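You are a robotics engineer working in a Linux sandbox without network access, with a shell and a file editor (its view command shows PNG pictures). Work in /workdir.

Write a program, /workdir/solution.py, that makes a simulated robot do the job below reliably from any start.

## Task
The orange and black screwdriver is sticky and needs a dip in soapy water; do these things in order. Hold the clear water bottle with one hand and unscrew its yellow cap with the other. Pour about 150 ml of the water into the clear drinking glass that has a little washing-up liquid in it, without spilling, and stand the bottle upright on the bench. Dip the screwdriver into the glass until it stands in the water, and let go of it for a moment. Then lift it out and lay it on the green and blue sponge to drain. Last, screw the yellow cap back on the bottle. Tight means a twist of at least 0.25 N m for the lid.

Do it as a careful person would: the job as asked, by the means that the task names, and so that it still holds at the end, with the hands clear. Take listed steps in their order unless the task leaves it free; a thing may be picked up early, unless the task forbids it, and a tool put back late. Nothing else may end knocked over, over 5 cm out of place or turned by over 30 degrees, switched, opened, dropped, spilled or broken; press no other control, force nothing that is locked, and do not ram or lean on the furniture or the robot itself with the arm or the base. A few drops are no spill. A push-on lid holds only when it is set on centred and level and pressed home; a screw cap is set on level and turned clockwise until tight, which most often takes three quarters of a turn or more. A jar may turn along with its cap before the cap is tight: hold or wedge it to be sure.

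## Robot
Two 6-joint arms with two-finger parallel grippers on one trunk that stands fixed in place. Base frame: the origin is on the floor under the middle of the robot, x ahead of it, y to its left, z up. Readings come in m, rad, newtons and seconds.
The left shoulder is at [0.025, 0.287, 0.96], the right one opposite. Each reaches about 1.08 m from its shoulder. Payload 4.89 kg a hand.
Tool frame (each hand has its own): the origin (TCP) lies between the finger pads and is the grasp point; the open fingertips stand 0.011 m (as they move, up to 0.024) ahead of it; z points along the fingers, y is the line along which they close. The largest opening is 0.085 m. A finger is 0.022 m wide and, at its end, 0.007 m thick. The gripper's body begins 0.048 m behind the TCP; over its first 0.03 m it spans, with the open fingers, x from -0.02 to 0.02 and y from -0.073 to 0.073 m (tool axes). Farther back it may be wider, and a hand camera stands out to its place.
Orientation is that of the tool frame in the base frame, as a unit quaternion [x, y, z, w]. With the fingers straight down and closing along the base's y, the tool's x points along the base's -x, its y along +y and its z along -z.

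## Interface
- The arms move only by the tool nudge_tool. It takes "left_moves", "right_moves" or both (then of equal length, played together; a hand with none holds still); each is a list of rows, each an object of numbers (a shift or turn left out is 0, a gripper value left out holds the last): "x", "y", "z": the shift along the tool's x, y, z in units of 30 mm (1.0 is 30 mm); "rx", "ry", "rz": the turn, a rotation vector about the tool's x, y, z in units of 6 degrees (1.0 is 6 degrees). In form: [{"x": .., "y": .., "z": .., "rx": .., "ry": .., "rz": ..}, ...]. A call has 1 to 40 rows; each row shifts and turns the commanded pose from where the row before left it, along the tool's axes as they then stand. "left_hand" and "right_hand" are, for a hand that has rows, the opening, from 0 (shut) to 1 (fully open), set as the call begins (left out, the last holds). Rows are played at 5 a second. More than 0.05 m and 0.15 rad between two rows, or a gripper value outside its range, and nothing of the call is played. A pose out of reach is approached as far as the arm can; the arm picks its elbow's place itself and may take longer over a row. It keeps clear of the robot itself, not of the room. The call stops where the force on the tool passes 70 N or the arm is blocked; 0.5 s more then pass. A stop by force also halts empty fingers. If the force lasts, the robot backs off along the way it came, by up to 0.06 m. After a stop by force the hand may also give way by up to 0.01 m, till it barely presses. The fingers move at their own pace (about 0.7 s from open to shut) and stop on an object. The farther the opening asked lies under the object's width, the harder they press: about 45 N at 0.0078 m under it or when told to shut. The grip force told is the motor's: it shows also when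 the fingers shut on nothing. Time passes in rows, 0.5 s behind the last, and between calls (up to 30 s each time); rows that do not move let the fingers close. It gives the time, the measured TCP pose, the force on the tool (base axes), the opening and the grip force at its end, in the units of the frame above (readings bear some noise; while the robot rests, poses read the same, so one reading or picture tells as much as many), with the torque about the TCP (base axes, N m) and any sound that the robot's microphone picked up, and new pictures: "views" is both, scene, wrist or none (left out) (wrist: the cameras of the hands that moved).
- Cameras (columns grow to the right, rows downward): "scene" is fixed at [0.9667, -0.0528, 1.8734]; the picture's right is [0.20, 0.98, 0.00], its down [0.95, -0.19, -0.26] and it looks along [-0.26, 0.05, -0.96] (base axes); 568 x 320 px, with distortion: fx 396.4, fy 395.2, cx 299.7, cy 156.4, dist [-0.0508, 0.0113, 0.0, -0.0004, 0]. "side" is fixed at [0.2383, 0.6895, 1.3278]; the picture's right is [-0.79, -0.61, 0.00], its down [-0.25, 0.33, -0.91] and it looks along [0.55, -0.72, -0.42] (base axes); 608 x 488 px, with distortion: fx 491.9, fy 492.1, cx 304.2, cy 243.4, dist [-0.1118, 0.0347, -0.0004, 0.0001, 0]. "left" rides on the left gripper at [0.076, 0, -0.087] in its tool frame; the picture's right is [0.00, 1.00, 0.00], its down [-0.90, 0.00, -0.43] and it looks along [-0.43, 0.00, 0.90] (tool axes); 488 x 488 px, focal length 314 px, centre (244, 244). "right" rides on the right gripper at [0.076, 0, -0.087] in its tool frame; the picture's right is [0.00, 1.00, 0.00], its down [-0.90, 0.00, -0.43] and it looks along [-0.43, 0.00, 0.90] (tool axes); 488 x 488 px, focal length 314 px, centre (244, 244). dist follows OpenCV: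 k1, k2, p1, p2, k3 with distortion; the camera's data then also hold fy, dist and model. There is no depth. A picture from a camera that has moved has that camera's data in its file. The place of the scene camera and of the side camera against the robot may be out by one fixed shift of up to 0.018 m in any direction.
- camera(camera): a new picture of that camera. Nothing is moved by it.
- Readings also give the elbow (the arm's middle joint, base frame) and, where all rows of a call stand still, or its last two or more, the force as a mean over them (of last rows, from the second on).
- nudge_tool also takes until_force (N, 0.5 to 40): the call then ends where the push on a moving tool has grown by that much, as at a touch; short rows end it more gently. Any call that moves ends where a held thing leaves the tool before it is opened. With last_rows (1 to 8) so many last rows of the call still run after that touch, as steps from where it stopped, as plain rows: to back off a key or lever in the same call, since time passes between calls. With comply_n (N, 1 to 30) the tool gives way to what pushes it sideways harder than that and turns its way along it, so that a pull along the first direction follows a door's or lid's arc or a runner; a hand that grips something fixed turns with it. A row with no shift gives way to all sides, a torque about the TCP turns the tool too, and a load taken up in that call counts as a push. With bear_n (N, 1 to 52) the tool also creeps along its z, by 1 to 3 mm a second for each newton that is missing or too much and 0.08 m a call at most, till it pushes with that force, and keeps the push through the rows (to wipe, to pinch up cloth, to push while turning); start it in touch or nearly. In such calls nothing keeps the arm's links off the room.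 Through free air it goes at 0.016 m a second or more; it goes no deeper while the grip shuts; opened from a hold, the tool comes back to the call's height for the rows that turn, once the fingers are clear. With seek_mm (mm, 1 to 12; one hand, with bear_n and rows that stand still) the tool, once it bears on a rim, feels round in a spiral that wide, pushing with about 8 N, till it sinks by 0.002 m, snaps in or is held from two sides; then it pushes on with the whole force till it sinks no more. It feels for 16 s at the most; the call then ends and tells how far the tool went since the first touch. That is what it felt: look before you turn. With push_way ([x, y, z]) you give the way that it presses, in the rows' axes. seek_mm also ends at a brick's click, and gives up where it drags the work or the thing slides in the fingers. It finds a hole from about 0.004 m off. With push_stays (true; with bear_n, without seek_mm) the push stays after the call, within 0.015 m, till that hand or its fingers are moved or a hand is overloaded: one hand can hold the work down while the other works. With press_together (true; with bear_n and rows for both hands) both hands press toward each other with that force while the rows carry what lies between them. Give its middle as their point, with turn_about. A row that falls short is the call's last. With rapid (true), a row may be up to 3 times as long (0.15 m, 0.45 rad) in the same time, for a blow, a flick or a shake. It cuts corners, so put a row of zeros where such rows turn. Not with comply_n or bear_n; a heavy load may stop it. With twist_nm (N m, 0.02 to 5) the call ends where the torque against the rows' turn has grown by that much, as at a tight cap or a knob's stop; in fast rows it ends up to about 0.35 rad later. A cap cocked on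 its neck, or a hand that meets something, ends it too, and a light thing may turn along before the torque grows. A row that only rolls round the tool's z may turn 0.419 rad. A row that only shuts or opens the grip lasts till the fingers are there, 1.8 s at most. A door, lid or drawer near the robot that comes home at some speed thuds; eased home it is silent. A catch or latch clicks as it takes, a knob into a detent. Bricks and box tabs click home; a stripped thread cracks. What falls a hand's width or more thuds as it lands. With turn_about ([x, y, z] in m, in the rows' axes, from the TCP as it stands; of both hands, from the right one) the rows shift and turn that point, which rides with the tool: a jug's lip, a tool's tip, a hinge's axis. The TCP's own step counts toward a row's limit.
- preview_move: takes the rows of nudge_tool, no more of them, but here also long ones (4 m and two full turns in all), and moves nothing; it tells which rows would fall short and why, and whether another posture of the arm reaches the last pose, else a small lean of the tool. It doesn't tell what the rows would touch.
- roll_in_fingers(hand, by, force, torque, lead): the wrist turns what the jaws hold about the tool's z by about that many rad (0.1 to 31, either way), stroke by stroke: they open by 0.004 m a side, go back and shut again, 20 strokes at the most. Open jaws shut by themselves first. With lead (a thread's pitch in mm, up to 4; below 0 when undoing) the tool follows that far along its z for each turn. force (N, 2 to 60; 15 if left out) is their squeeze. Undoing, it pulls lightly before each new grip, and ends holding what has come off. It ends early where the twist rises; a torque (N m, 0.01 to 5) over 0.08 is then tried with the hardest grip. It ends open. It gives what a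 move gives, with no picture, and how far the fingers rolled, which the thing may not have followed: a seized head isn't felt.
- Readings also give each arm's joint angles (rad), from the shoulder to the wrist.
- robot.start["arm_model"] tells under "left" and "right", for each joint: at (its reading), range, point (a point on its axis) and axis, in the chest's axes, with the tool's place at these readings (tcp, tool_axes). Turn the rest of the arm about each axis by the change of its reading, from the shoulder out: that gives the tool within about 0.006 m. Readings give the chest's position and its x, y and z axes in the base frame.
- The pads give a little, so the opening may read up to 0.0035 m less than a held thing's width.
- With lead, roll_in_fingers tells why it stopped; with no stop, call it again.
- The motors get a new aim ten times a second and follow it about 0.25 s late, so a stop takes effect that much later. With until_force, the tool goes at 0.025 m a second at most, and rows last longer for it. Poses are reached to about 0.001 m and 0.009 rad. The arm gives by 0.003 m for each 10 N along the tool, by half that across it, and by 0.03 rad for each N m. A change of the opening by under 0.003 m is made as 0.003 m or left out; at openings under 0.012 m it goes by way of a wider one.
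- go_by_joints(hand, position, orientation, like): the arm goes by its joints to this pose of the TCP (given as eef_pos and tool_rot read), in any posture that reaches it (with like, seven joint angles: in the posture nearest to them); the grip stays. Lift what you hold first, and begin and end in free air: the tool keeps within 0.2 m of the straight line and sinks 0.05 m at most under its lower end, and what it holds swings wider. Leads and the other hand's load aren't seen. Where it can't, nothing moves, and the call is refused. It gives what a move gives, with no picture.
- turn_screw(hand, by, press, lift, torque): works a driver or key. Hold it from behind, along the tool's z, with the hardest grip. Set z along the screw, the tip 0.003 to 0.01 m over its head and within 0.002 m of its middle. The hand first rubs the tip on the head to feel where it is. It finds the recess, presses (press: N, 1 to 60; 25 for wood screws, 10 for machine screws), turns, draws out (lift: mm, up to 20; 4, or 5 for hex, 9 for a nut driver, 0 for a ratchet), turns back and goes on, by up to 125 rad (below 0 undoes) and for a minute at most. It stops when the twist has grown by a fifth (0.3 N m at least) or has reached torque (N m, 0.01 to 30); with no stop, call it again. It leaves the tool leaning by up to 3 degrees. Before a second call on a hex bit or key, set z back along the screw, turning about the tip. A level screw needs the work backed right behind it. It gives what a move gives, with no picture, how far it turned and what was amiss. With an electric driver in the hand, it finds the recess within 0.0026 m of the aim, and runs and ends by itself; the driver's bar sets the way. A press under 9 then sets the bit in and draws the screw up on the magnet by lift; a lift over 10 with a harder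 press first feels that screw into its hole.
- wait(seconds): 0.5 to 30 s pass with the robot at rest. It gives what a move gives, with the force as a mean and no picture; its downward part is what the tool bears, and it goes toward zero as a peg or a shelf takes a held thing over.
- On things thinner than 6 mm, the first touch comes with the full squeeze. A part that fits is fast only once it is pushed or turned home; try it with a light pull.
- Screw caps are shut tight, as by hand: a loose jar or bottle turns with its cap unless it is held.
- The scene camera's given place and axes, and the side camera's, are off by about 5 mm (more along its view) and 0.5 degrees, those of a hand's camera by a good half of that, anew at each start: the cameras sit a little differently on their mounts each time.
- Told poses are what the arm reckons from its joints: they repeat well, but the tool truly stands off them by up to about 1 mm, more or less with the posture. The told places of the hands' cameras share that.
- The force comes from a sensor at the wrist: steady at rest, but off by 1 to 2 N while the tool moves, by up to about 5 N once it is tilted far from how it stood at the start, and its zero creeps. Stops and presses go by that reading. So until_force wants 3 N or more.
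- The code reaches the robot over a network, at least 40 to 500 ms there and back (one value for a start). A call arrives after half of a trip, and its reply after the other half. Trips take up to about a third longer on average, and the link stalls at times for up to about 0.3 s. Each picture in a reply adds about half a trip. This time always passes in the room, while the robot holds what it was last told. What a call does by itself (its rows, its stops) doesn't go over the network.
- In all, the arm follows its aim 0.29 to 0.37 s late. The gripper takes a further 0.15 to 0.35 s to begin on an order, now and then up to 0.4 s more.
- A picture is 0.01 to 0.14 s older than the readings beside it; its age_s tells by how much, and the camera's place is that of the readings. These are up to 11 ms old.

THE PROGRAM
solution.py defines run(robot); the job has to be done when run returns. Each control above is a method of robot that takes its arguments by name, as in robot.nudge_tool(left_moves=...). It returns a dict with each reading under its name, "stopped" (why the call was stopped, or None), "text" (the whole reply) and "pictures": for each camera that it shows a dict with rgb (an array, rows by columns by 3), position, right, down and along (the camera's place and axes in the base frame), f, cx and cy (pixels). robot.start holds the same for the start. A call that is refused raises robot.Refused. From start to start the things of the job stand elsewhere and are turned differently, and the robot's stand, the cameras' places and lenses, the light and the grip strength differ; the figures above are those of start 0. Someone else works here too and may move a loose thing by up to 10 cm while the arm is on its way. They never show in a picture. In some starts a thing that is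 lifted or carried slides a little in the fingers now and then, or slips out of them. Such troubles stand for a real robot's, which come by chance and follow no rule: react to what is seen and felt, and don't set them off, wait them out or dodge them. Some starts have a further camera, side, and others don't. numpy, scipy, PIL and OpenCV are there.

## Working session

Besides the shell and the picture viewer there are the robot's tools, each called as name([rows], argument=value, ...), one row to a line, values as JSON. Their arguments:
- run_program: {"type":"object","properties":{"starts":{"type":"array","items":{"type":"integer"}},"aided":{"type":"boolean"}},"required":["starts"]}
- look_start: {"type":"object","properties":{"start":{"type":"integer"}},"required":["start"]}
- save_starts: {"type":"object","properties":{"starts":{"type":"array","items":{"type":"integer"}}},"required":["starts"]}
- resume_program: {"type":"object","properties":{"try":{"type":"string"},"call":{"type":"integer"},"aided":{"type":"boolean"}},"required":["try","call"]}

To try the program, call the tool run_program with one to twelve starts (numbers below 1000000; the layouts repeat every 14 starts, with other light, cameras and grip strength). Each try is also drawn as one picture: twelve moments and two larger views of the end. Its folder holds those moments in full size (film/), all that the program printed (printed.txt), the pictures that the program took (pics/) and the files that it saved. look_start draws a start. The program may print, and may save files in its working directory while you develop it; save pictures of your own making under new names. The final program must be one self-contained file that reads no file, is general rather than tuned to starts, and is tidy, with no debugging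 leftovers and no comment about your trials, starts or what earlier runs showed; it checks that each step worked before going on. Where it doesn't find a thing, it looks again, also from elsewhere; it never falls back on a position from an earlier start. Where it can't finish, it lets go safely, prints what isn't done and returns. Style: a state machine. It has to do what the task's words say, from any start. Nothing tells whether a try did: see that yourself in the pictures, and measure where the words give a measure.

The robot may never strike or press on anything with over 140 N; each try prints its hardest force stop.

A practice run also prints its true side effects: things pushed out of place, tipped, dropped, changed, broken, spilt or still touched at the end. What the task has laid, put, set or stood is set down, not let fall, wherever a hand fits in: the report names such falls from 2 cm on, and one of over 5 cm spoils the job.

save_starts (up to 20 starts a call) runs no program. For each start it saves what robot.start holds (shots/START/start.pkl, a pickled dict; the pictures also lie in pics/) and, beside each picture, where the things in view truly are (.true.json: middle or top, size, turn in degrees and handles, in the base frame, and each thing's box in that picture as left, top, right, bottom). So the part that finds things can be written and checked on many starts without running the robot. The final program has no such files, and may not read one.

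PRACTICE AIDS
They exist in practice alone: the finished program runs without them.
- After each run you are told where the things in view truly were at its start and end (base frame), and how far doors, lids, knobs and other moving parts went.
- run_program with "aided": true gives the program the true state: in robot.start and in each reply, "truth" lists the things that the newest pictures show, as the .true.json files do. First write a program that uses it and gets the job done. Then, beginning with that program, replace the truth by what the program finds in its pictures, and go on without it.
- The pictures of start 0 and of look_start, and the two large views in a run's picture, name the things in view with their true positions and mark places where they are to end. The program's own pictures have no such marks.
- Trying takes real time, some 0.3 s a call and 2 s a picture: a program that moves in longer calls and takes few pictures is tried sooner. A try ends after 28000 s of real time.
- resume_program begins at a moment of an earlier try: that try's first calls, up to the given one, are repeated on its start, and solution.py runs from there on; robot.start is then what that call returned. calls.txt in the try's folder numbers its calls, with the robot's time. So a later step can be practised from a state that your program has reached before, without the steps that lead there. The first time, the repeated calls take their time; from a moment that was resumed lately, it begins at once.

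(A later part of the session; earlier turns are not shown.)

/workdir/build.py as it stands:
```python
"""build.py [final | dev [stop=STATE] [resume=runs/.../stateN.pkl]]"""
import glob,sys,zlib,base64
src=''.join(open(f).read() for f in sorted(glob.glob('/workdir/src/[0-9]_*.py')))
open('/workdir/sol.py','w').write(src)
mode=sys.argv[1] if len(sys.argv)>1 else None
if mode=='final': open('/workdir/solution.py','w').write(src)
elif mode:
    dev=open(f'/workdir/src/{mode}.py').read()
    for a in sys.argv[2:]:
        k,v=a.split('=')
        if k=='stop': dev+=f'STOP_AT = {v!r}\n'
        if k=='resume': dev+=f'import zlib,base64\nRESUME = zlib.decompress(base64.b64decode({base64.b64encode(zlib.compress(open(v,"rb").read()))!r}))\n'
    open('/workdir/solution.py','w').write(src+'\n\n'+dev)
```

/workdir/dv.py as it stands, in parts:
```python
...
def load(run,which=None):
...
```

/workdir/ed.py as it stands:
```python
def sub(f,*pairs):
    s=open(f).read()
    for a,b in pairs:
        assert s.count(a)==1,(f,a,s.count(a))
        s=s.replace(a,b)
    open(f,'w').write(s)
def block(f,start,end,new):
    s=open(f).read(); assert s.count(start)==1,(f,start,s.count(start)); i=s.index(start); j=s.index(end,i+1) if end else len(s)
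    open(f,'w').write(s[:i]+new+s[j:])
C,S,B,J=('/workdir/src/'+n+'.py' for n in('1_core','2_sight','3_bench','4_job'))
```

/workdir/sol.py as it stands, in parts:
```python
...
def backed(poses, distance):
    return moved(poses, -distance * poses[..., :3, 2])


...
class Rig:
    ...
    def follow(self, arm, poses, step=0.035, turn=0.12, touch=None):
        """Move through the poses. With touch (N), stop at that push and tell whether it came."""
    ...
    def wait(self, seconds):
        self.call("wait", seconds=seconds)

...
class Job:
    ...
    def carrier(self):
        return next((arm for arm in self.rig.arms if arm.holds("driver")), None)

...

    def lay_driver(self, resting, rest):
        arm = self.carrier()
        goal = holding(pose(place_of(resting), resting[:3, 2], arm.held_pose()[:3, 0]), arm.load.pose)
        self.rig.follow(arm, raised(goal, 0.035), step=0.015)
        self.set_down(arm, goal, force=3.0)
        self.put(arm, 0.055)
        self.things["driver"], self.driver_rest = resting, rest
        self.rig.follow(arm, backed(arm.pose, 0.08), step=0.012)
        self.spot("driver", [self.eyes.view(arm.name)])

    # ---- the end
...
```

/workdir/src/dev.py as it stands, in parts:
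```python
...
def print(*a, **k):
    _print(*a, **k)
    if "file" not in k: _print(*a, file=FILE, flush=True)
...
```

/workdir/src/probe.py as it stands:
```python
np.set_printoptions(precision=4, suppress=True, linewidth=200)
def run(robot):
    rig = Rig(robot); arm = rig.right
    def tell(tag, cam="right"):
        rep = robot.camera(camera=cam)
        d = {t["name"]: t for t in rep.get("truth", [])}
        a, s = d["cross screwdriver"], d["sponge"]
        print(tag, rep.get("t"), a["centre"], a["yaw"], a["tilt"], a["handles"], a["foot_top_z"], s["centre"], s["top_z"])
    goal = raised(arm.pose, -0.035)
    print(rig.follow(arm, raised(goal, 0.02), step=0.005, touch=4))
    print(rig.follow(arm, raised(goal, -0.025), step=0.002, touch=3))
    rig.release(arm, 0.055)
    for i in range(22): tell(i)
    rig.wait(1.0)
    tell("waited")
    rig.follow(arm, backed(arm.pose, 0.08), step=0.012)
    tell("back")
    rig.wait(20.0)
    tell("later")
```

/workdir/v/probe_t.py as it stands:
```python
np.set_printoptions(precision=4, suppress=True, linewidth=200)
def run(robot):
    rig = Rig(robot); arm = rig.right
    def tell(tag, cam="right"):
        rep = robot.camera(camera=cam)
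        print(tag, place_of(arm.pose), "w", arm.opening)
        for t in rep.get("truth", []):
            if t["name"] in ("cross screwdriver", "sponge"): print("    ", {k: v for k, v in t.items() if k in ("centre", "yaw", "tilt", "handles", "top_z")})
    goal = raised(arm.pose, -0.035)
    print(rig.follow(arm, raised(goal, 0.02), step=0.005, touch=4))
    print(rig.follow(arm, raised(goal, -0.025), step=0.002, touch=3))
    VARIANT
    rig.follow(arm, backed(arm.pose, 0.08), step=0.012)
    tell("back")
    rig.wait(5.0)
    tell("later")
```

resume_program(try="029_start209", call=172, aided=true)

```text
start 209: the program ran to its end; ended at 405 s after 31 calls; force stops 0; side effects: none; picture: runs/032_start209/film.png
truly, at the start (base frame, m): water bottle middle [0.622, 0.032, 0.856], turned -122.0 degrees; drinking glass middle [0.691, -0.252, 0.805], turned 20.0 degrees; repair bench top top [0.96, -0.07, 0.75], turned 0.0 degrees; cross screwdriver middle [0.722, -0.431, 0.765], turned 106.0 degrees; sponge middle [0.636, 0.387, 0.766]; lid middle [0.622, 0.032, 0.96], turned -122.0 degrees
truly, at the end (base frame, m): water bottle middle [0.639, -0.12, 0.856], turned -110.0 degrees; drinking glass middle [0.691, -0.252, 0.805], turned 20.0 degrees; repair bench top top [0.96, -0.07, 0.75], turned 0.0 degrees; cross screwdriver middle [0.659, 0.419, 0.795], turned 76.0 degrees; sponge middle [0.636, 0.387, 0.766]; tape stop key middle [0.909, 0.344, 0.794], slid to -0.0 (shut 0.0, open 0.004); tape rewind key middle [0.907, 0.378, 0.794], slid to -0.0 (shut 0.0, open 0.004); cassette middle [0.88, 0.23, 0.754], turned -94.0 degrees; tape play key middle [0.905, 0.412, 0.794], slid to -0.0 (shut 0.0, open 0.004); tape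 record key middle [0.903, 0.445, 0.794], slid to -0.0 (shut 0.0, open 0.004); tape volume knob middle [0.942, 0.341, 0.796], turned to 0.0 degrees (shut 0.0, open 270.0); rechargeable battery middle [0.909, 0.135, 0.76], turned -88.0 degrees; cassette middle [0.898, 0.555, 0.758], turned -90.0 degrees; cassette middle [0.965, 0.225, 0.754], turned -93.0 degrees; tape recorder lid middle [0.994, 0.399, 0.804], turned to -0.0 degrees (shut 0.0, open 100.0); rechargeable battery middle [0.91, 0.105, 0.76], turned -88.0 degrees
truly, parts that move: tape rewind key slides from 0 (shut) to 4 (open) mm: -0 at the start, -0 to -0 on the way, -0 at the end; tape play key slides from 0 (shut) to 4 (open) mm: -0 at the start, -0 to -0 on the way, -0 at the end; tape stop key slides from 0 (shut) to 4 (open) mm: -0 at the start, -0 to -0 on the way, -0 at the end; tape record key slides from 0 (shut) to 4 (open) mm: -0 at the start, -0 to -0 on the way, -0 at the end; tape volume knob turns from 0 (shut) to 270 (open) degrees: 0 at the start, 0 to 0 on the way, 0 at the end; tape recorder lid turns from 0 (shut) to 100 (open) degrees: -0 at the start, -0 to -0 on the way, -0 at the end
 0.387, 0.766] 0.782
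1 None [0.643, 0.423, 0.796] 85.0 32 [[0.638, 0.367, 0.8]] [0.766, 0.826] [0.636, 0.387, 0.766] 0.782
2 None [0.644, 0.423, 0.796] 85.0 30 [[0.639, 0.367, 0.8]] [0.766, 0.826] [0.636, 0.387, 0.766] 0.782
3 None [0.644, 0.423, 0.796] 85.0 29 [[0.639, 0.367, 0.8]] [0.766, 0.826] [0.636, 0.387, 0.766] 0.782
4 None [0.645, 0.423, 0.796] 85.0 28 [[0.64, 0.366, 0.8]] [0.766, 0.826] [0.636, 0.387, 0.766] 0.782
5 None [0.646, 0.422, 0.796] 85.0 24 [[0.641, 0.366, 0.8]] [0.767, 0.825] [0.636, 0.387, 0.766] 0.782
6 None [0.65, 0.422, 0.796] 83.0 15 [[0.643, 0.366, 0.8]] [0.768, 0.823] [0.636, 0.387, 0.766] 0.782
7 None [0.655, 0.422, 0.795] 78.0 8 [[0.644, 0.367, 0.802]] [0.766, 0.824] [0.636, 0.387, 0.766] 0.782
8 None [0.656, 0.422, 0.795] 78.0 8 [[0.644, 0.367, 0.802]] [0.765, 0.824] [0.636, 0.387, 0.766] 0.782
9 None [0.656, 0.422, 0.795] 77.0 8 [[0.644, 0.367, 0.802]] [0.765, 0.824] [0.636, 0.387, 0.766] 0.782
10 None [0.657, 0.421, 0.795] 77.0 8 [[0.644, 0.367, 0.802]] [0.766, 0.824] [0.636, 0.387, 0.766] 0.782
11 None [0.657, 0.421, 0.795] 77.0 7 [[0.644, 0.366, 0.8]] [0.768, 0.822] [0.636, 0.387, 0.766] 0.782
12 None [0.657, 0.421, 0.795] 76.0 6 [[0.644, 0.366, 0.8]] [0.77, 0.82] [0.636, 0.387, 0.766] 0.782
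13 None [0.657, 0.42, 0.795] 76.0 5 [[0.644, 0.366, 0.799]] [0.771, 0.819] [0.636, 0.387, 0.766] 0.782
14 None [0.657, 0.42, 0.795] 76.0 5 [[0.644, 0.365, 0.798]] [0.772, 0.818] [0.636, 0.387, 0.766] 0.782
15 None [0.657, 0.42, 0.795] 76.0 5 [[0.644, 0.365, 0.798]] [0.774, 0.817] [0.636, 0.387, 0.766] 0.782
16 None [0.657, 0.419, 0.795] 76.0 4 [[0.644, 0.365, 0.797]] [0.775, 0.816] [0.636, 0.387, 0.766] 0.782
17 None [0.658, 0.419, 0.795] 76.0 5 [[0.644, 0.364, 0.797]] [0.774, 0.816] [0.636, 0.387, 0.766] 0.782
18 None [0.658, 0.419, 0.795] 76.0 5 [[0.644, 0.364, 0.797]] [0.774, 0.816] [0.636, 0.387, 0.766] 0.782
19 None [0.658, 0.419, 0.795] 76.0 5 [[0.644, 0.364, 0.797]] [0.774, 0.816] [0.636, 0.387, 0.766] 0.782
20 None [0.658, 0.419, 0.795] 76.0 5 [[0.644, 0.364, 0.797]] [0.774, 0.816] [0.636, 0.387, 0.766] 0.782
21 None [0.658, 0.419, 0.795] 76.0 5 [[0.644, 0.364, 0.797]] [0.774, 0.816] [0.636, 0.387, 0.766] 0.782
waited None [0.658, 0.419, 0.795] 76.0 5 [[0.644, 0.364, 0.797]] [0.774, 0.816] [0.636, 0.387, 0.766] 0.782
back None [0.659, 0.419, 0.795] 76.0 8 [[0.645, 0.364, 0.797]] [0.772, 0.818] [0.636, 0.387, 0.766] 0.782
later None [0.659, 0.419, 0.795] 76.0 8 [[0.645, 0.364, 0.797]] [0.772, 0.818] [0.636, 0.387, 0.766] 0.782
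```

```bash
cd /workdir && python3 - <<'EOF'
import glob,re,pickle,numpy as np
for f in sorted(glob.glob('/workdir/runs/02[0-8]_*/views.pkl')):
    try: V=pickle.load(open(f,'rb'))
    except Exception as e: print(f,e); continue
    rows=[]
    for v in V:
        t=v['truth'].get('cross screwdriver'); s=v['truth'].get('sponge')
        if v['rest']=='sponge' and t and s and 'sponge' in v['things']:
            P=v['things']['sponge']; y=P[:3,1]
            off=(np.array(t['handles'][0])-s['centre'])@y
            rows.append((t['tilt'],round(off*1000)))
    if rows and (abs(rows[0][0]%90-45)<30 or abs(rows[-1][1])>8): print(f.split('/')[-2],rows[0],rows[1:2],rows[-1])
EOF
```

```text
020_start109 (43, 6) [(43, 6)] (43, 6)
020_start111 (66, 2) [(66, 2)] (66, 2)
020_start112 (78, 11) [(78, 11)] (78, 11)
020_start114 (47, 12) [(47, 12)] (47, 12)
020_start116 (20, -3) [(20, -3)] (20, -3)
020_start119 (0, -65) [(0, -65)] (0, -65)
021_start111 (42, 2) [(42, 2)] (42, 2)
021_start120 (80, 11) [(80, 11)] (80, 11)
021_start121 (45, -5) [(45, -5)] (45, -5)
021_start125 (44, 1) [(44, 1)] (44, 1)
021_start126 (77, 11) [(77, 11)] (77, 11)
021_start127 (6, -17) [(6, -17)] (6, -17)
021_start129 (43, -2) [(43, -2)] (43, -2)
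023_start120 (79, 16) [(79, 16)] (79, 16)
023_start132 (12, 11) [(12, 11)] (12, 11)
023_start135 (38, 4) [(38, 4)] (38, 4)
023_start136 (10, -20) [(10, -20)] (10, -20)
023_start139 (43, 1) [(43, 1)] (43, 1)
025_start134 (79, 20) [(79, 20)] (79, 20)
025_start141 (38, 4) [(38, 4)] (38, 4)
025_start142 (78, 15) [(78, 15)] (79, 15)
025_start143 (78, -15) [(78, -15)] (78, -15)
025_start147 (11, 16) [(11, 16)] (11, 16)
025_start150 (7, -16) [(7, -16)] (7, -16)
026_start140 (161, 7) [(161, 7)] (161, 7)
027_start149 (47, -7) [(47, -7)] (47, -7)
027_start153 (44, 2) [(44, 2)] (44, 2)
027_start154 (79, 12) [(79, 12)] (79, 12)
027_start155 (7, 9) [(7, 9)] (7, 9)
027_start157 (42, 9) [(42, 9)] (42, 9)
027_start160 (162, 3) [(162, 3)] (162, 3)
028_start162 (81, 10) [(81, 10)] (81, 10)
028_start164 (19, -2) [(19, -2)] (19, -2)
028_start165 (79, 9) [(79, 9)] (79, 9)
028_start166 (78, 15) [(78, 15)] (78, 15)
028_start167 (45, 2) [(45, 2)] (45, 2)
028_start168 (16, -7) [(16, -7)] (16, -7)
028_start170 (48, 11) [(48, 11)] (48, 11)
028_start171 (42, 6) [(42, 6)] (42, 6)
028_start173 (168, -9) [(168, -9)] (168, -9)
```

```bash
cd /workdir && python3 - <<'EOF'
from ed import *
sub(J,("""    def lay_driver(self, resting, rest):
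        arm = self.carrier()
""","""    def lay_driver(self, resting, rest):
        \"\"\"The handle may roll onto a flat when it is let go, so the open fingers fence it in till it has settled.\"\"\"
        arm = self.carrier()
"""),("""        self.things["driver"], self.driver_rest = resting, rest
        self.rig.follow(arm, backed(arm.pose, 0.08), step=0.012)
""","""        self.things["driver"], self.driver_rest = resting, rest
        self.rig.wait(6.0)
        self.rig.follow(arm, backed(arm.pose, 0.08), step=0.012)
"""))
EOF
cp v/probe_t.py src/probe.py; sed -i 's/VARIANT/rig.release(arm, 0.055); rig.wait(6.0)/' src/probe.py; python3 build.py probe; awk 'length>120' sol.py | wc -l
```

```text
0
```

resume_program(try="029_start209", call=172, aided=true)

```text
start 209: the program ran to its end; ended at 391 s after 8 calls; force stops 0; side effects: none; picture: runs/033_start209/film.png
truly, at the start (base frame, m): water bottle middle [0.622, 0.032, 0.856], turned -122.0 degrees; drinking glass middle [0.691, -0.252, 0.805], turned 20.0 degrees; repair bench top top [0.96, -0.07, 0.75], turned 0.0 degrees; cross screwdriver middle [0.722, -0.431, 0.765], turned 106.0 degrees; sponge middle [0.636, 0.387, 0.766]; lid middle [0.622, 0.032, 0.96], turned -122.0 degrees
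truly, at the end (base frame, m): water bottle middle [0.639, -0.12, 0.856], turned -110.0 degrees; drinking glass middle [0.691, -0.252, 0.805], turned 20.0 degrees; repair bench top top [0.96, -0.07, 0.75], turned 0.0 degrees; cross screwdriver middle [0.659, 0.419, 0.795], turned 76.0 degrees; sponge middle [0.636, 0.387, 0.766]; tape stop key middle [0.909, 0.344, 0.794], slid to -0.0 (shut 0.0, open 0.004); tape rewind key middle [0.907, 0.378, 0.794], slid to -0.0 (shut 0.0, open 0.004); cassette middle [0.88, 0.23, 0.754], turned -94.0 degrees; tape play key middle [0.905, 0.412, 0.794], slid to -0.0 (shut 0.0, open 0.004); tape record key middle [0.903, 0.445, 0.794], slid to -0.0 (shut 0.0, open 0.004); tape volume knob middle [0.942, 0.341, 0.796], turned to 0.0 degrees (shut 0.0, open 270.0); rechargeable battery middle [0.909, 0.135, 0.76], turned -88.0 degrees; cassette middle [0.898, 0.555, 0.758], turned -90.0 degrees; cassette middle [0.965, 0.225, 0.754], turned -93.0 degrees; tape recorder lid middle [0.994, 0.399, 0.804], turned to -0.0 degrees (shut 0.0, open 100.0); rechargeable battery middle [0.91, 0.105, 0.76], turned -88.0 degrees
truly, parts that move: tape rewind key slides from 0 (shut) to 4 (open) mm: -0 at the start, -0 to -0 on the way, -0 at the end; tape play key slides from 0 (shut) to 4 (open) mm: -0 at the start, -0 to -0 on the way, -0 at the end; tape stop key slides from 0 (shut) to 4 (open) mm: -0 at the start, -0 to -0 on the way, -0 at the end; tape record key slides from 0 (shut) to 4 (open) mm: -0 at the start, -0 to -0 on the way, -0 at the end; tape volume knob turns from 0 (shut) to 270 (open) degrees: 0 at the start, 0 to 0 on the way, 0 at the end; tape recorder lid turns from 0 (shut) to 100 (open) degrees: -0 at the start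, -0 to -0 on the way, -0 at the end
False
True
back [0.6277 0.3339 0.8829] w 0.0556
     {'centre': [0.659, 0.419, 0.795], 'yaw': 76.0, 'tilt': 9, 'handles': [[0.645, 0.364, 0.797]]}
     {'centre': [0.636, 0.387, 0.766], 'top_z': 0.782}
later [0.6273 0.334  0.8825] w 0.0556
     {'centre': [0.659, 0.419, 0.795], 'yaw': 76.0, 'tilt': 9, 'handles': [[0.645, 0.364, 0.797]]}
     {'centre': [0.636, 0.387, 0.766], 'top_z': 0.782}
```

```bash
cd /workdir && python3 build.py final && python3 -m py_compile solution.py && tail -4 solution.py && rm -rf src_bak_1130 && cp -r src src_bak_1130
```

```text
def run(robot):
    Job(robot).run()
```

run_program(starts=[212,213,214,215,216,217,218,219,220,221,222,223], aided=false)

```text
start 212: the program ran to its end; ended at 504 s after 236 calls; force stops 0; side effects: none; picture: runs/034_start212/film.png
truly, at the start (base frame, m): water bottle middle [0.765, 0.049, 0.856], turned -13.0 degrees; drinking glass middle [0.661, -0.035, 0.805], turned 100.0 degrees; repair bench top top [0.96, -0.02, 0.75], turned 0.0 degrees; cross screwdriver middle [0.779, -0.346, 0.765], turned -5.0 degrees; sponge middle [0.675, 0.251, 0.766]; lid middle [0.765, 0.049, 0.96], turned -13.0 degrees
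truly, at the end (base frame, m): water bottle middle [0.754, 0.055, 0.856], turned -19.0 degrees; drinking glass middle [0.661, -0.035, 0.805], turned 100.0 degrees; repair bench top top [0.96, -0.02, 0.75], turned 0.0 degrees; cross screwdriver middle [0.711, 0.262, 0.795], turned 34.0 degrees; sponge middle [0.675, 0.251, 0.766]
truly, parts that move: tape stop key slides from 0 (shut) to 4 (open) mm: -0 at the start, -0 to -0 on the way, -0 at the end; pedal footswitch slides from 0 (shut) to 3 (open) mm: -0 at the start, -0 to -0 on the way, -0 at the end; echo time knob turns from 0 (shut) to 270 (open) degrees: 0 at the start, 0 to 0 on the way, 0 at the end; pedal power switch slides from 0 (shut) to 12 (open) mm: 0 at the start, 0 to 0 on the way, 0 at the end; echo mix knob turns from 0 (shut) to 270 (open) degrees: 0 at the start, 0 to 0 on the way, 0 at the end; tape rewind key slides from 0 (shut) to 4 (open) mm: -0 at the start, -0 to -0 on the way, -0 at the end; tape volume knob turns from 0 (shut) to 270 (open) degrees: 0 at the start, 0 to 0 on the way, 0 at the end; tape play key slides from 0 (shut) to 4 (open) mm: -0 at the start, -0 to -0 on the way, -0 at the end
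SURVEY
HOLD_BOTTLE
STEADY_BOTTLE
UNSCREW
PUT_CAP_DOWN
POUR
STAND_BOTTLE
TAKE_DRIVER
  setback: the driver is not where the plan had it
TAKE_DRIVER
DIP
TAKE_DRIVER
DRAIN
HOLD_BOTTLE
STEADY_BOTTLE
TAKE_CAP
SCREW_ON
CLEAR_HANDS
Done, with about 147 ml poured.

start 213: the program ran to its end; ended at 579 s after 246 calls; force stops 0; side effects: none; picture: runs/034_start213/film.png
truly, at the start (base frame, m): water bottle middle [0.673, 0.114, 0.856], turned 173.0 degrees; drinking glass middle [0.795, 0.015, 0.805], turned 122.0 degrees; repair bench top top [0.96, -0.07, 0.75], turned 0.0 degrees; cross screwdriver middle [0.67, -0.482, 0.765], turned 61.0 degrees; sponge middle [0.778, 0.366, 0.766]; lid middle [0.673, 0.114, 0.96], turned 173.0 degrees
truly, at the end (base frame, m): water bottle middle [0.64, -0.36, 0.856], turned 145.0 degrees; drinking glass middle [0.795, 0.015, 0.805], turned 122.0 degrees; repair bench top top [0.96, -0.07, 0.75], turned 0.0 degrees; cross screwdriver middle [0.752, 0.38, 0.795], turned 149.0 degrees; sponge middle [0.778, 0.366, 0.766]; lid middle [0.64, -0.36, 0.96], turned -44.0 degrees
truly, parts that move: tape rewind key slides from 0 (shut) to 4 (open) mm: -0 at the start, -0 to -0 on the way, -0 at the end; tape play key slides from 0 (shut) to 4 (open) mm: -0 at the start, -0 to -0 on the way, -0 at the end; tape stop key slides from 0 (shut) to 4 (open) mm: -0 at the start, -0 to -0 on the way, -0 at the end; tape volume knob turns from 0 (shut) to 270 (open) degrees: 0 at the start, 0 to 0 on the way, 0 at the end; pedal power switch slides from 0 (shut) to 12 (open) mm: 0 at the start, 0 to 0 on the way, 0 at the end; pedal footswitch slides from 0 (shut) to 3 (open) mm: -0 at the start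, -0 to -0 on the way, -0 at the end; echo mix knob turns from 0 (shut) to 270 (open) degrees: 0 at the start, 0 to 0 on the way, 0 at the end; echo time knob turns from 0 (shut) to 270 (open) degrees: 0 at the start, 0 to 0 on the way, 0 at the end
SURVEY
HOLD_BOTTLE
STEADY_BOTTLE
UNSCREW
PUT_CAP_DOWN
POUR
STAND_BOTTLE
TAKE_DRIVER
DIP
TAKE_DRIVER
DRAIN
  setback: the left hand fell short (out of reach)
DRAIN
TAKE_DRIVER
DRAIN
HOLD_BOTTLE
STEADY_BOTTLE
TAKE_CAP
SCREW_ON
CLEAR_HANDS
Done, with about 150 ml poured.

start 214: the program ran to its end; ended at 620 s after 232 calls; force stops 0; side effects: none; picture: runs/034_start214/film.png
truly, at the start (base frame, m): water bottle middle [0.613, -0.12, 0.856], turned -134.0 degrees; drinking glass middle [0.801, -0.139, 0.805], turned 172.0 degrees; repair bench top top [0.96, -0.07, 0.75], turned 0.0 degrees; cross screwdriver middle [0.847, -0.401, 0.765], turned -92.0 degrees; sponge middle [0.755, 0.381, 0.766]; lid middle [0.613, -0.12, 0.96], turned -134.0 degrees
truly, at the end (base frame, m): water bottle middle [0.801, -0.012, 0.856], turned -86.0 degrees; drinking glass middle [0.801, -0.139, 0.805], turned 172.0 degrees; repair bench top top [0.96, -0.07, 0.75], turned 0.0 degrees; cross screwdriver middle [0.736, 0.407, 0.796], turned 125.0 degrees; sponge middle [0.755, 0.381, 0.766]
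truly, parts that move: tape rewind key slides from 0 (shut) to 4 (open) mm: -0 at the start, -0 to -0 on the way, -0 at the end; tape play key slides from 0 (shut) to 4 (open) mm: -0 at the start, -0 to -0 on the way, -0 at the end; tape stop key slides from 0 (shut) to 4 (open) mm: -0 at the start, -0 to -0 on the way, -0 at the end; pedal footswitch slides from 0 (shut) to 3 (open) mm: -0 at the start, -0 to -0 on the way, -0 at the end; echo time knob turns from 0 (shut) to 270 (open) degrees: 0 at the start, 0 to 0 on the way, 0 at the end; tape record key slides from 0 (shut) to 4 (open) mm: -0 at the start, -0 to -0 on the way, -0 at the end; tape volume knob turns from 0 (shut) to 270 (open) degrees: 0 at the start, 0 to 0 on the way, 0 at the end; echo mix knob turns from 0 (shut) to 270 (open) degrees: 0 at the start, 0 to 0 on the way, 0 at the end
SURVEY
HOLD_BOTTLE
STEADY_BOTTLE
UNSCREW
PUT_CAP_DOWN
POUR
STAND_BOTTLE
TAKE_DRIVER
  setback: the driver is not to be seen where it was
SEARCH
TAKE_DRIVER
DIP
TAKE_DRIVER
DRAIN
HOLD_BOTTLE
STEADY_BOTTLE
TAKE_CAP
SCREW_ON
CLEAR_HANDS
Done, with about 146 ml poured.

start 215: the program ran to its end; ended at 581 s after 236 calls; force stops 0; side effects: none; picture: runs/034_start215/film.png
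truly, at the start (base frame, m): water bottle middle [0.824, 0.109, 0.856], turned 145.0 degrees; drinking glass middle [0.881, -0.206, 0.805], turned 40.0 degrees; repair bench top top [1.01, -0.07, 0.75], turned 0.0 degrees; cross screwdriver middle [0.782, -0.572, 0.765], turned 157.0 degrees; sponge middle [0.772, 0.256, 0.766]; lid middle [0.824, 0.109, 0.96], turned 145.0 degrees
truly, at the end (base frame, m): water bottle middle [0.688, -0.12, 0.856], turned 127.0 degrees; drinking glass middle [0.881, -0.206, 0.805], turned 40.0 degrees; repair bench top top [1.01, -0.07, 0.75], turned 0.0 degrees; cross screwdriver middle [0.781, 0.228, 0.794], turned -78.0 degrees; sponge middle [0.772, 0.256, 0.766]; lid middle [0.688, -0.12, 0.96], turned -39.0 degrees
truly, parts that move: tape stop key slides from 0 (shut) to 4 (open) mm: -0 at the start, -0 to -0 on the way, -0 at the end; tape rewind key slides from 0 (shut) to 4 (open) mm: -0 at the start, -0 to -0 on the way, -0 at the end; tape volume knob turns from 0 (shut) to 270 (open) degrees: 0 at the start, 0 to 0 on the way, 0 at the end; pedal footswitch slides from 0 (shut) to 3 (open) mm: -0 at the start, -0 to -0 on the way, -0 at the end; pedal power switch slides from 0 (shut) to 12 (open) mm: 0 at the start, 0 to 0 on the way, 0 at the end; echo mix knob turns from 0 (shut) to 270 (open) degrees: 0 at the start, 0 to 0 on the way, 0 at the end; echo time knob turns from 0 (shut) to 270 (open) degrees: 0 at the start, 0 to 0 on the way, 0 at the end; dock copy key slides from 0 (shut) to 3 (open) mm: -0 at the start, -0 to -0 on the way, -0 at the end
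SURVEY
HOLD_BOTTLE
STEADY_BOTTLE
UNSCREW
PUT_CAP_DOWN
POUR
STAND_BOTTLE
TAKE_DRIVER
DIP
TAKE_DRIVER
DRAIN
HOLD_BOTTLE
STEADY_BOTTLE
TAKE_CAP
SCREW_ON
CLEAR_HANDS
Done, with about 150 ml poured.

start 216: the program ran to its end; ended at 545 s after 252 calls; force stops 0; side effects: none; picture: runs/034_start216/film.png
truly, at the start (base frame, m): water bottle middle [0.606, 0.185, 0.856], turned 91.0 degrees; drinking glass middle [0.756, -0.038, 0.805], turned -110.0 degrees; repair bench top top [0.96, -0.02, 0.75], turned 0.0 degrees; cross screwdriver middle [0.66, -0.378, 0.765], turned 152.0 degrees; sponge middle [0.77, 0.517, 0.766]; lid middle [0.606, 0.185, 0.96], turned 91.0 degrees
truly, at the end (base frame, m): water bottle middle [0.636, -0.121, 0.856], turned 85.0 degrees; drinking glass middle [0.756, -0.038, 0.805], turned -110.0 degrees; repair bench top top [0.96, -0.02, 0.75], turned 0.0 degrees; cross screwdriver middle [0.759, 0.488, 0.795], turned -112.0 degrees; sponge middle [0.77, 0.517, 0.766]; lid middle [0.636, -0.121, 0.96], turned -82.0 degrees
truly, parts that move: tape stop key slides from 0 (shut) to 4 (open) mm: -0 at the start, -0 to -0 on the way, -0 at the end; tape rewind key slides from 0 (shut) to 4 (open) mm: -0 at the start, -0 to -0 on the way, -0 at the end; tape volume knob turns from 0 (shut) to 270 (open) degrees: 0 at the start, 0 to 0 on the way, 0 at the end; pedal footswitch slides from 0 (shut) to 3 (open) mm: -0 at the start, -0 to -0 on the way, -0 at the end; echo time knob turns from 0 (shut) to 270 (open) degrees: 0 at the start, 0 to 0 on the way, 0 at the end; echo mix knob turns from 0 (shut) to 270 (open) degrees: 0 at the start, 0 to 0 on the way, 0 at the end; dock copy key slides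 from 0 (shut) to 3 (open) mm: -0 at the start, -0 to -0 on the way, -0 at the end; tape record key slides from 0 (shut) to 4 (open) mm: -0 at the start, -0 to -0 on the way, -0 at the end
SURVEY
HOLD_BOTTLE
STEADY_BOTTLE
UNSCREW
PUT_CAP_DOWN
POUR
STAND_BOTTLE
TAKE_DRIVER
DIP
  setback: go_by_joints was refused: it found no way there; nothing moved
DIP
TAKE_DRIVER
DRAIN
HOLD_BOTTLE
STEADY_BOTTLE
TAKE_CAP
  setback: the cap slipped out of the fingers
SEARCH
TAKE_CAP
SCREW_ON
CLEAR_HANDS
Done, with about 152 ml poured.

start 217: the program ran to its end; ended at 553 s after 243 calls; force stops 0; side effects: none; picture: runs/034_start217/film.png
truly, at the start (base frame, m): water bottle middle [0.753, 0.303, 0.856], turned 88.0 degrees; drinking glass middle [0.795, -0.005, 0.805], turned 101.0 degrees; repair bench top top [0.96, -0.02, 0.75], turned 0.0 degrees; cross screwdriver middle [0.699, -0.493, 0.765], turned 61.0 degrees; sponge middle [0.688, 0.502, 0.766]; lid middle [0.753, 0.303, 0.96], turned 88.0 degrees; tape stop key middle [0.909, 0.394, 0.794], slid to -0.0 (shut 0.0, open 0.004); tape rewind key middle [0.907, 0.428, 0.794], slid to -0.0 (shut 0.0, open 0.004); tape play key middle [0.905, 0.462, 0.794], slid to -0.0 (shut 0.0, open 0.004); tape record key middle [0.903, 0.495, 0.794], slid to -0.0 (shut 0.0, open 0.004); tape volume knob middle [0.942, 0.391, 0.796], turned to 0.0 degrees (shut 0.0, open 270.0); cassette middle [0.88, 0.28, 0.754], turned -94.0 degrees
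truly, at the end (base frame, m): water bottle middle [0.634, -0.361, 0.856], turned 60.0 degrees; drinking glass middle [0.795, -0.005, 0.805], turned 101.0 degrees; cross screwdriver middle [0.667, 0.475, 0.795], turned -105.0 degrees; sponge middle [0.688, 0.502, 0.766]; lid middle [0.634, -0.361, 0.96], turned -125.0 degrees
truly, parts that move: tape stop key slides from 0 (shut) to 4 (open) mm: -0 at the start, -0 to -0 on the way, -0 at the end; tape rewind key slides from 0 (shut) to 4 (open) mm: -0 at the start, -0 to -0 on the way, -0 at the end; tape play key slides from 0 (shut) to 4 (open) mm: -0 at the start, -0 to -0 on the way, -0 at the end; tape record key slides from 0 (shut) to 4 (open) mm: -0 at the start, -0 to -0 on the way, -0 at the end; tape volume knob turns from 0 (shut) to 270 (open) degrees: 0 at the start, 0 to 0 on the way, 0 at the end; pedal footswitch slides from 0 (shut) to 3 (open) mm: -0 at the start, -0 to -0 on the way, -0 at the end; pedal power switch slides from 0 (shut) to 12 (open) mm: 0 at the start, 0 to 0 on the way, 0 at the end; echo mix knob turns from 0 (shut) to 270 (open) degrees: 0 at the start, 0 to 0 on the way, 0 at the end
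SURVEY
HOLD_BOTTLE
STEADY_BOTTLE
UNSCREW
PUT_CAP_DOWN
POUR
STAND_BOTTLE
TAKE_DRIVER
DIP
TAKE_DRIVER
DRAIN
HOLD_BOTTLE
STEADY_BOTTLE
TAKE_CAP
SCREW_ON
CLEAR_HANDS
Done, with about 147 ml poured.

start 218: the program ran to its end; ended at 520 s after 224 calls; force stops 0; side effects: none; picture: runs/034_start218/film.png
truly, at the start (base frame, m): water bottle middle [0.717, 0.088, 0.856], turned 33.0 degrees; drinking glass middle [0.797, -0.182, 0.805], turned -22.0 degrees; repair bench top top [0.96, -0.02, 0.75], turned 0.0 degrees; cross screwdriver middle [0.753, -0.076, 0.765], turned 168.0 degrees; sponge middle [0.801, 0.425, 0.766]; lid middle [0.717, 0.088, 0.96], turned 33.0 degrees
truly, at the end (base frame, m): water bottle middle [0.639, -0.36, 0.856], turned 6.0 degrees; drinking glass middle [0.797, -0.182, 0.805], turned -22.0 degrees; repair bench top top [0.96, -0.02, 0.75], turned 0.0 degrees; cross screwdriver middle [0.782, 0.402, 0.793], turned -126.0 degrees; sponge middle [0.801, 0.425, 0.766]; lid middle [0.639, -0.36, 0.96], turned 124.0 degrees
truly, parts that move: tape stop key slides from 0 (shut) to 4 (open) mm: -0 at the start, -0 to -0 on the way, -0 at the end; pedal footswitch slides from 0 (shut) to 3 (open) mm: -0 at the start, -0 to -0 on the way, -0 at the end; pedal power switch slides from 0 (shut) to 12 (open) mm: 0 at the start, 0 to 0 on the way, 0 at the end; tape record key slides from 0 (shut) to 4 (open) mm: -0 at the start, -0 to -0 on the way, -0 at the end; tape play key slides from 0 (shut) to 4 (open) mm: -0 at the start, -0 to -0 on the way, -0 at the end; tape rewind key slides from 0 (shut) to 4 (open) mm: -0 at the start, -0 to -0 on the way, -0 at the end; tape volume knob turns from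 0 (shut) to 270 (open) degrees: 0 at the start, 0 to 0 on the way, 0 at the end; tape recorder lid turns from 0 (shut) to 100 (open) degrees: -0 at the start, -0 to -0 on the way, -0 at the end
SURVEY
HOLD_BOTTLE
STEADY_BOTTLE
UNSCREW
PUT_CAP_DOWN
POUR
STAND_BOTTLE
TAKE_DRIVER
DIP
TAKE_DRIVER
DRAIN
HOLD_BOTTLE
STEADY_BOTTLE
TAKE_CAP
SCREW_ON
CLEAR_HANDS
Done, with about 150 ml poured.

start 219: the program ran to its end; ended at 579 s after 226 calls; force stops 0; side effects: none; picture: runs/034_start219/film.png
truly, at the start (base frame, m): water bottle middle [0.779, 0.077, 0.856], turned -174.0 degrees; drinking glass middle [0.79, -0.205, 0.805], turned -164.0 degrees; repair bench top top [0.96, -0.07, 0.75], turned 0.0 degrees; cross screwdriver middle [0.68, -0.339, 0.765], turned -9.0 degrees; sponge middle [0.79, 0.298, 0.766]; lid middle [0.779, 0.077, 0.96], turned -174.0 degrees
truly, at the end (base frame, m): water bottle middle [0.761, -0.04, 0.856], turned -149.0 degrees; drinking glass middle [0.79, -0.205, 0.805], turned -164.0 degrees; repair bench top top [0.96, -0.07, 0.75], turned 0.0 degrees; cross screwdriver middle [0.793, 0.268, 0.793], turned -83.0 degrees; sponge middle [0.79, 0.298, 0.766]
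truly, parts that move: tape rewind key slides from 0 (shut) to 4 (open) mm: -0 at the start, -0 to -0 on the way, -0 at the end; tape play key slides from 0 (shut) to 4 (open) mm: -0 at the start, -0 to -0 on the way, -0 at the end; tape stop key slides from 0 (shut) to 4 (open) mm: -0 at the start, -0 to -0 on the way, -0 at the end; tape volume knob turns from 0 (shut) to 270 (open) degrees: 0 at the start, 0 to 0 on the way, 0 at the end; pedal footswitch slides from 0 (shut) to 3 (open) mm: -0 at the start, -0 to -0 on the way, -0 at the end; tape record key slides from 0 (shut) to 4 (open) mm: -0 at the start, -0 to -0 on the way, -0 at the end; tape recorder lid turns from 0 (shut) to 100 (open) degrees: -0 at the start, -0 to -0 on the way, -0 at the end; pedal power switch slides from 0 (shut) to 12 (open) mm: 0 at the start, 0 to 0 on the way, 0 at the end
SURVEY
HOLD_BOTTLE
STEADY_BOTTLE
UNSCREW
PUT_CAP_DOWN
POUR
STAND_BOTTLE
TAKE_DRIVER
DIP
TAKE_DRIVER
DRAIN
HOLD_BOTTLE
STEADY_BOTTLE
TAKE_CAP
SCREW_ON
CLEAR_HANDS
Done, with about 150 ml poured.

start 220: the program ran to its end; ended at 553 s after 235 calls; force stops 0; side effects: none; picture: runs/034_start220/film.png
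truly, at the start (base frame, m): water bottle middle [0.631, 0.225, 0.856], turned -68.0 degrees; drinking glass middle [0.69, -0.219, 0.805], turned -48.0 degrees; repair bench top top [0.96, -0.02, 0.75], turned 0.0 degrees; cross screwdriver middle [0.778, -0.372, 0.765], turned -33.0 degrees; sponge middle [0.727, 0.061, 0.766]; lid middle [0.631, 0.225, 0.96], turned -68.0 degrees
truly, at the end (base frame, m): water bottle middle [0.799, -0.121, 0.856], turned -104.0 degrees; drinking glass middle [0.69, -0.219, 0.805], turned -48.0 degrees; repair bench top top [0.96, -0.02, 0.75], turned 0.0 degrees; cross screwdriver middle [0.733, 0.093, 0.796], turned 79.0 degrees; sponge middle [0.727, 0.061, 0.766]
truly, parts that move: tape stop key slides from 0 (shut) to 4 (open) mm: -0 at the start, -0 to -0 on the way, -0 at the end; tape rewind key slides from 0 (shut) to 4 (open) mm: -0 at the start, -0 to -0 on the way, -0 at the end; tape volume knob turns from 0 (shut) to 270 (open) degrees: 0 at the start, 0 to 0 on the way, 0 at the end; tape play key slides from 0 (shut) to 4 (open) mm: -0 at the start, -0 to -0 on the way, -0 at the end; pedal footswitch slides from 0 (shut) to 3 (open) mm: -0 at the start, -0 to -0 on the way, -0 at the end; pedal power switch slides from 0 (shut) to 12 (open) mm: 0 at the start, 0 to 0 on the way, 0 at the end; dock copy key slides from 0 (shut) to 3 (open) mm: -0 at the start, -0 to -0 on the way, -0 at the end; echo time knob turns from 0 (shut) to 270 (open) degrees: 0 at the start, 0 to 0 on the way, 0 at the end
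SURVEY
HOLD_BOTTLE
STEADY_BOTTLE
UNSCREW
PUT_CAP_DOWN
POUR
STAND_BOTTLE
TAKE_DRIVER
DIP
TAKE_DRIVER
DRAIN
HOLD_BOTTLE
STEADY_BOTTLE
TAKE_CAP
SCREW_ON
CLEAR_HANDS
Done, with about 147 ml poured.

start 221: the program ran to its end; ended at 3283 s after 1916 calls; force stops 0; side effects: spilled 233 ml or g; something was spilt; picture: runs/034_start221/film.png
truly, at the start (base frame, m): water bottle middle [0.714, 0.102, 0.856], turned -109.0 degrees; drinking glass middle [0.851, -0.066, 0.805], turned -5.0 degrees; repair bench top top [1.01, -0.02, 0.75], turned 0.0 degrees; cross screwdriver middle [0.857, -0.336, 0.765], turned -139.0 degrees; sponge middle [0.701, 0.351, 0.766]; lid middle [0.714, 0.102, 0.96], turned -110.0 degrees
truly, at the end (base frame, m): water bottle middle [0.714, -0.087, 0.856], turned -120.0 degrees; drinking glass middle [0.851, -0.066, 0.805], turned -5.0 degrees; repair bench top top [1.01, -0.02, 0.75], turned 0.0 degrees; cross screwdriver middle [0.857, -0.336, 0.765], turned -139.0 degrees; sponge middle [0.701, 0.351, 0.766]
truly, parts that move: pedal footswitch slides from 0 (shut) to 3 (open) mm: -0 at the start, -0 to -0 on the way, -0 at the end; echo mix knob turns from 0 (shut) to 270 (open) degrees: 0 at the start, 0 to 0 on the way, 0 at the end; echo time knob turns from 0 (shut) to 270 (open) degrees: 0 at the start, 0 to 0 on the way, 0 at the end; dock copy key slides from 0 (shut) to 3 (open) mm: -0 at the start, -0 to -0 on the way, -0 at the end; pedal power switch slides from 0 (shut) to 12 (open) mm: 0 at the start, 0 to 0 on the way, 0 at the end
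SURVEY
HOLD_BOTTLE
STEADY_BOTTLE
UNSCREW
PUT_CAP_DOWN
POUR
  setback: the bottle gives no more water
POUR
  setback: the bottle gives no more water
POUR
  setback: the bottle gives no more water
POUR
  setback: the bottle gives no more water
POUR
  setback: the bottle gives no more water
POUR
  setback: the bottle gives no more water
Not done: pouring the water; standing the bottle down; dipping the screwdriver; laying the screwdriver on the sponge; screwing the cap on; clearing the hands.

start 222: the program ran to its end; ended at 591 s after 218 calls; force stops 0; side effects: none; picture: runs/034_start222/film.png
truly, at the start (base frame, m): water bottle middle [0.68, 0.235, 0.856], turned 38.0 degrees; drinking glass middle [0.783, 0.078, 0.805], turned -62.0 degrees; cross screwdriver middle [0.722, -0.472, 0.765], turned -56.0 degrees; sponge middle [0.732, 0.393, 0.766]; lid middle [0.68, 0.235, 0.96], turned 38.0 degrees
truly, at the end (base frame, m): water bottle middle [0.774, -0.082, 0.856], turned 15.0 degrees; drinking glass middle [0.783, 0.078, 0.805], turned -62.0 degrees; repair bench top top [1.01, -0.02, 0.75], turned 0.0 degrees; cross screwdriver middle [0.715, 0.365, 0.796], turned -119.0 degrees; sponge middle [0.732, 0.393, 0.766]
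truly, parts that move: tape stop key slides from 0 (shut) to 4 (open) mm: -0 at the start, -0 to -0 on the way, -0 at the end; tape rewind key slides from 0 (shut) to 4 (open) mm: -0 at the start, -0 to -0 on the way, -0 at the end; tape play key slides from 0 (shut) to 4 (open) mm: -0 at the start, -0 to -0 on the way, -0 at the end; tape volume knob turns from 0 (shut) to 270 (open) degrees: 0 at the start, 0 to 0 on the way, 0 at the end; pedal power switch slides from 0 (shut) to 12 (open) mm: 0 at the start, 0 to 0 on the way, 0 at the end; pedal footswitch slides from 0 (shut) to 3 (open) mm: -0 at the start, -0 to -0 on the way, -0 at the end; echo mix knob turns from 0 (shut) to 270 (open) degrees: 0 at the start, 0 to 0 on the way, 0 at the end; echo time knob turns from 0 (shut) to 270 (open) degrees: 0 at the start, 0 to 0 on the way, 0 at the end
SURVEY
HOLD_BOTTLE
STEADY_BOTTLE
UNSCREW
PUT_CAP_DOWN
POUR
STAND_BOTTLE
TAKE_DRIVER
DIP
TAKE_DRIVER
DRAIN
HOLD_BOTTLE
STEADY_BOTTLE
TAKE_CAP
SCREW_ON
CLEAR_HANDS
Done, with about 146 ml poured.

start 223: the program ran to its end; ended at 513 s after 228 calls; force stops 0; side effects: none; picture: runs/034_start223/film.png
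truly, at the start (base frame, m): water bottle middle [0.622, 0.032, 0.856], turned -122.0 degrees; drinking glass middle [0.691, -0.252, 0.805], turned 20.0 degrees; repair bench top top [0.96, -0.07, 0.75], turned 0.0 degrees; cross screwdriver middle [0.722, -0.431, 0.765], turned 106.0 degrees; sponge middle [0.636, 0.387, 0.766]; lid middle [0.622, 0.032, 0.96], turned -122.0 degrees
truly, at the end (base frame, m): water bottle middle [0.635, -0.12, 0.856], turned -106.0 degrees; drinking glass middle [0.689, -0.252, 0.805], turned 20.0 degrees; repair bench top top [0.96, -0.07, 0.75], turned 0.0 degrees; cross screwdriver middle [0.653, 0.42, 0.795], turned 82.0 degrees; sponge middle [0.636, 0.387, 0.766]; lid middle [0.635, -0.12, 0.96], turned 100.0 degrees
truly, parts that move: tape rewind key slides from 0 (shut) to 4 (open) mm: -0 at the start, -0 to -0 on the way, -0 at the end; tape play key slides from 0 (shut) to 4 (open) mm: -0 at the start, -0 to -0 on the way, -0 at the end; tape stop key slides from 0 (shut) to 4 (open) mm: -0 at the start, -0 to -0 on the way, -0 at the end; pedal power switch slides from 0 (shut) to 12 (open) mm: 0 at the start, 0 to 0 on the way, 0 at the end; echo time knob turns from 0 (shut) to 270 (open) degrees: 0 at the start, 0 to 0 on the way, 0 at the end; echo mix knob turns from 0 (shut) to 270 (open) degrees: 0 at the start, 0 to 0 on the way, 0 at the end; pedal footswitch slides from 0 (shut) to 3 (open) mm: -0 at the start, -0 to -0 on the way, -0 at the end; tape record key slides from 0 (shut) to 4 (open) mm: -0 at the start, -0 to -0 on the way, -0 at the end
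SURVEY
HOLD_BOTTLE
STEADY_BOTTLE
UNSCREW
PUT_CAP_DOWN
POUR
STAND_BOTTLE
TAKE_DRIVER
DIP
TAKE_DRIVER
DRAIN
HOLD_BOTTLE
STEADY_BOTTLE
TAKE_CAP
SCREW_ON
CLEAR_HANDS
Done, with about 150 ml poured.
```

```bash
cd /workdir
ls runs/034_start221/pics | grep png | head -70 | tr '\n' ' '
```

```text
000_left.png 000_right.png 000_scene.png 000_side.png 003_left.png 006_left.png 011_right.png 014_right.png 016_scene.png 017_scene.png 022_left.png 025_left.png 032_right.png 035_right.png 040_scene.png 050_right.png 051_scene.png 055_left.png 060_right.png 061_left.png 067_left.png 068_right.png 074_left.png 075_right.png 081_left.png 082_right.png 088_left.png 089_right.png 095_left.png 096_right.png 1004_left.png 1005_right.png 1010_left.png 1011_right.png 1016_left.png 1017_right.png 1022_left.png 1023_right.png 1028_left.png 1029_right.png 102_left.png 1034_left.png 1035_right.png 103_right.png 1040_left.png 1041_right.png 1046_left.png 1047_right.png 1052_left.png 1053_right.png 1059_left.png 1060_right.png 1065_left.png 1066_right.png 1071_left.png 1072_right.png 1077_left.png 1078_right.png 1083_left.png 1084_right.png 1089_left.png 1090_right.png 1095_left.png 1096_right.png 109_left.png 1101_left.png 1102_right.png 1107_left.png 1108_right.png 110_right.png 
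```

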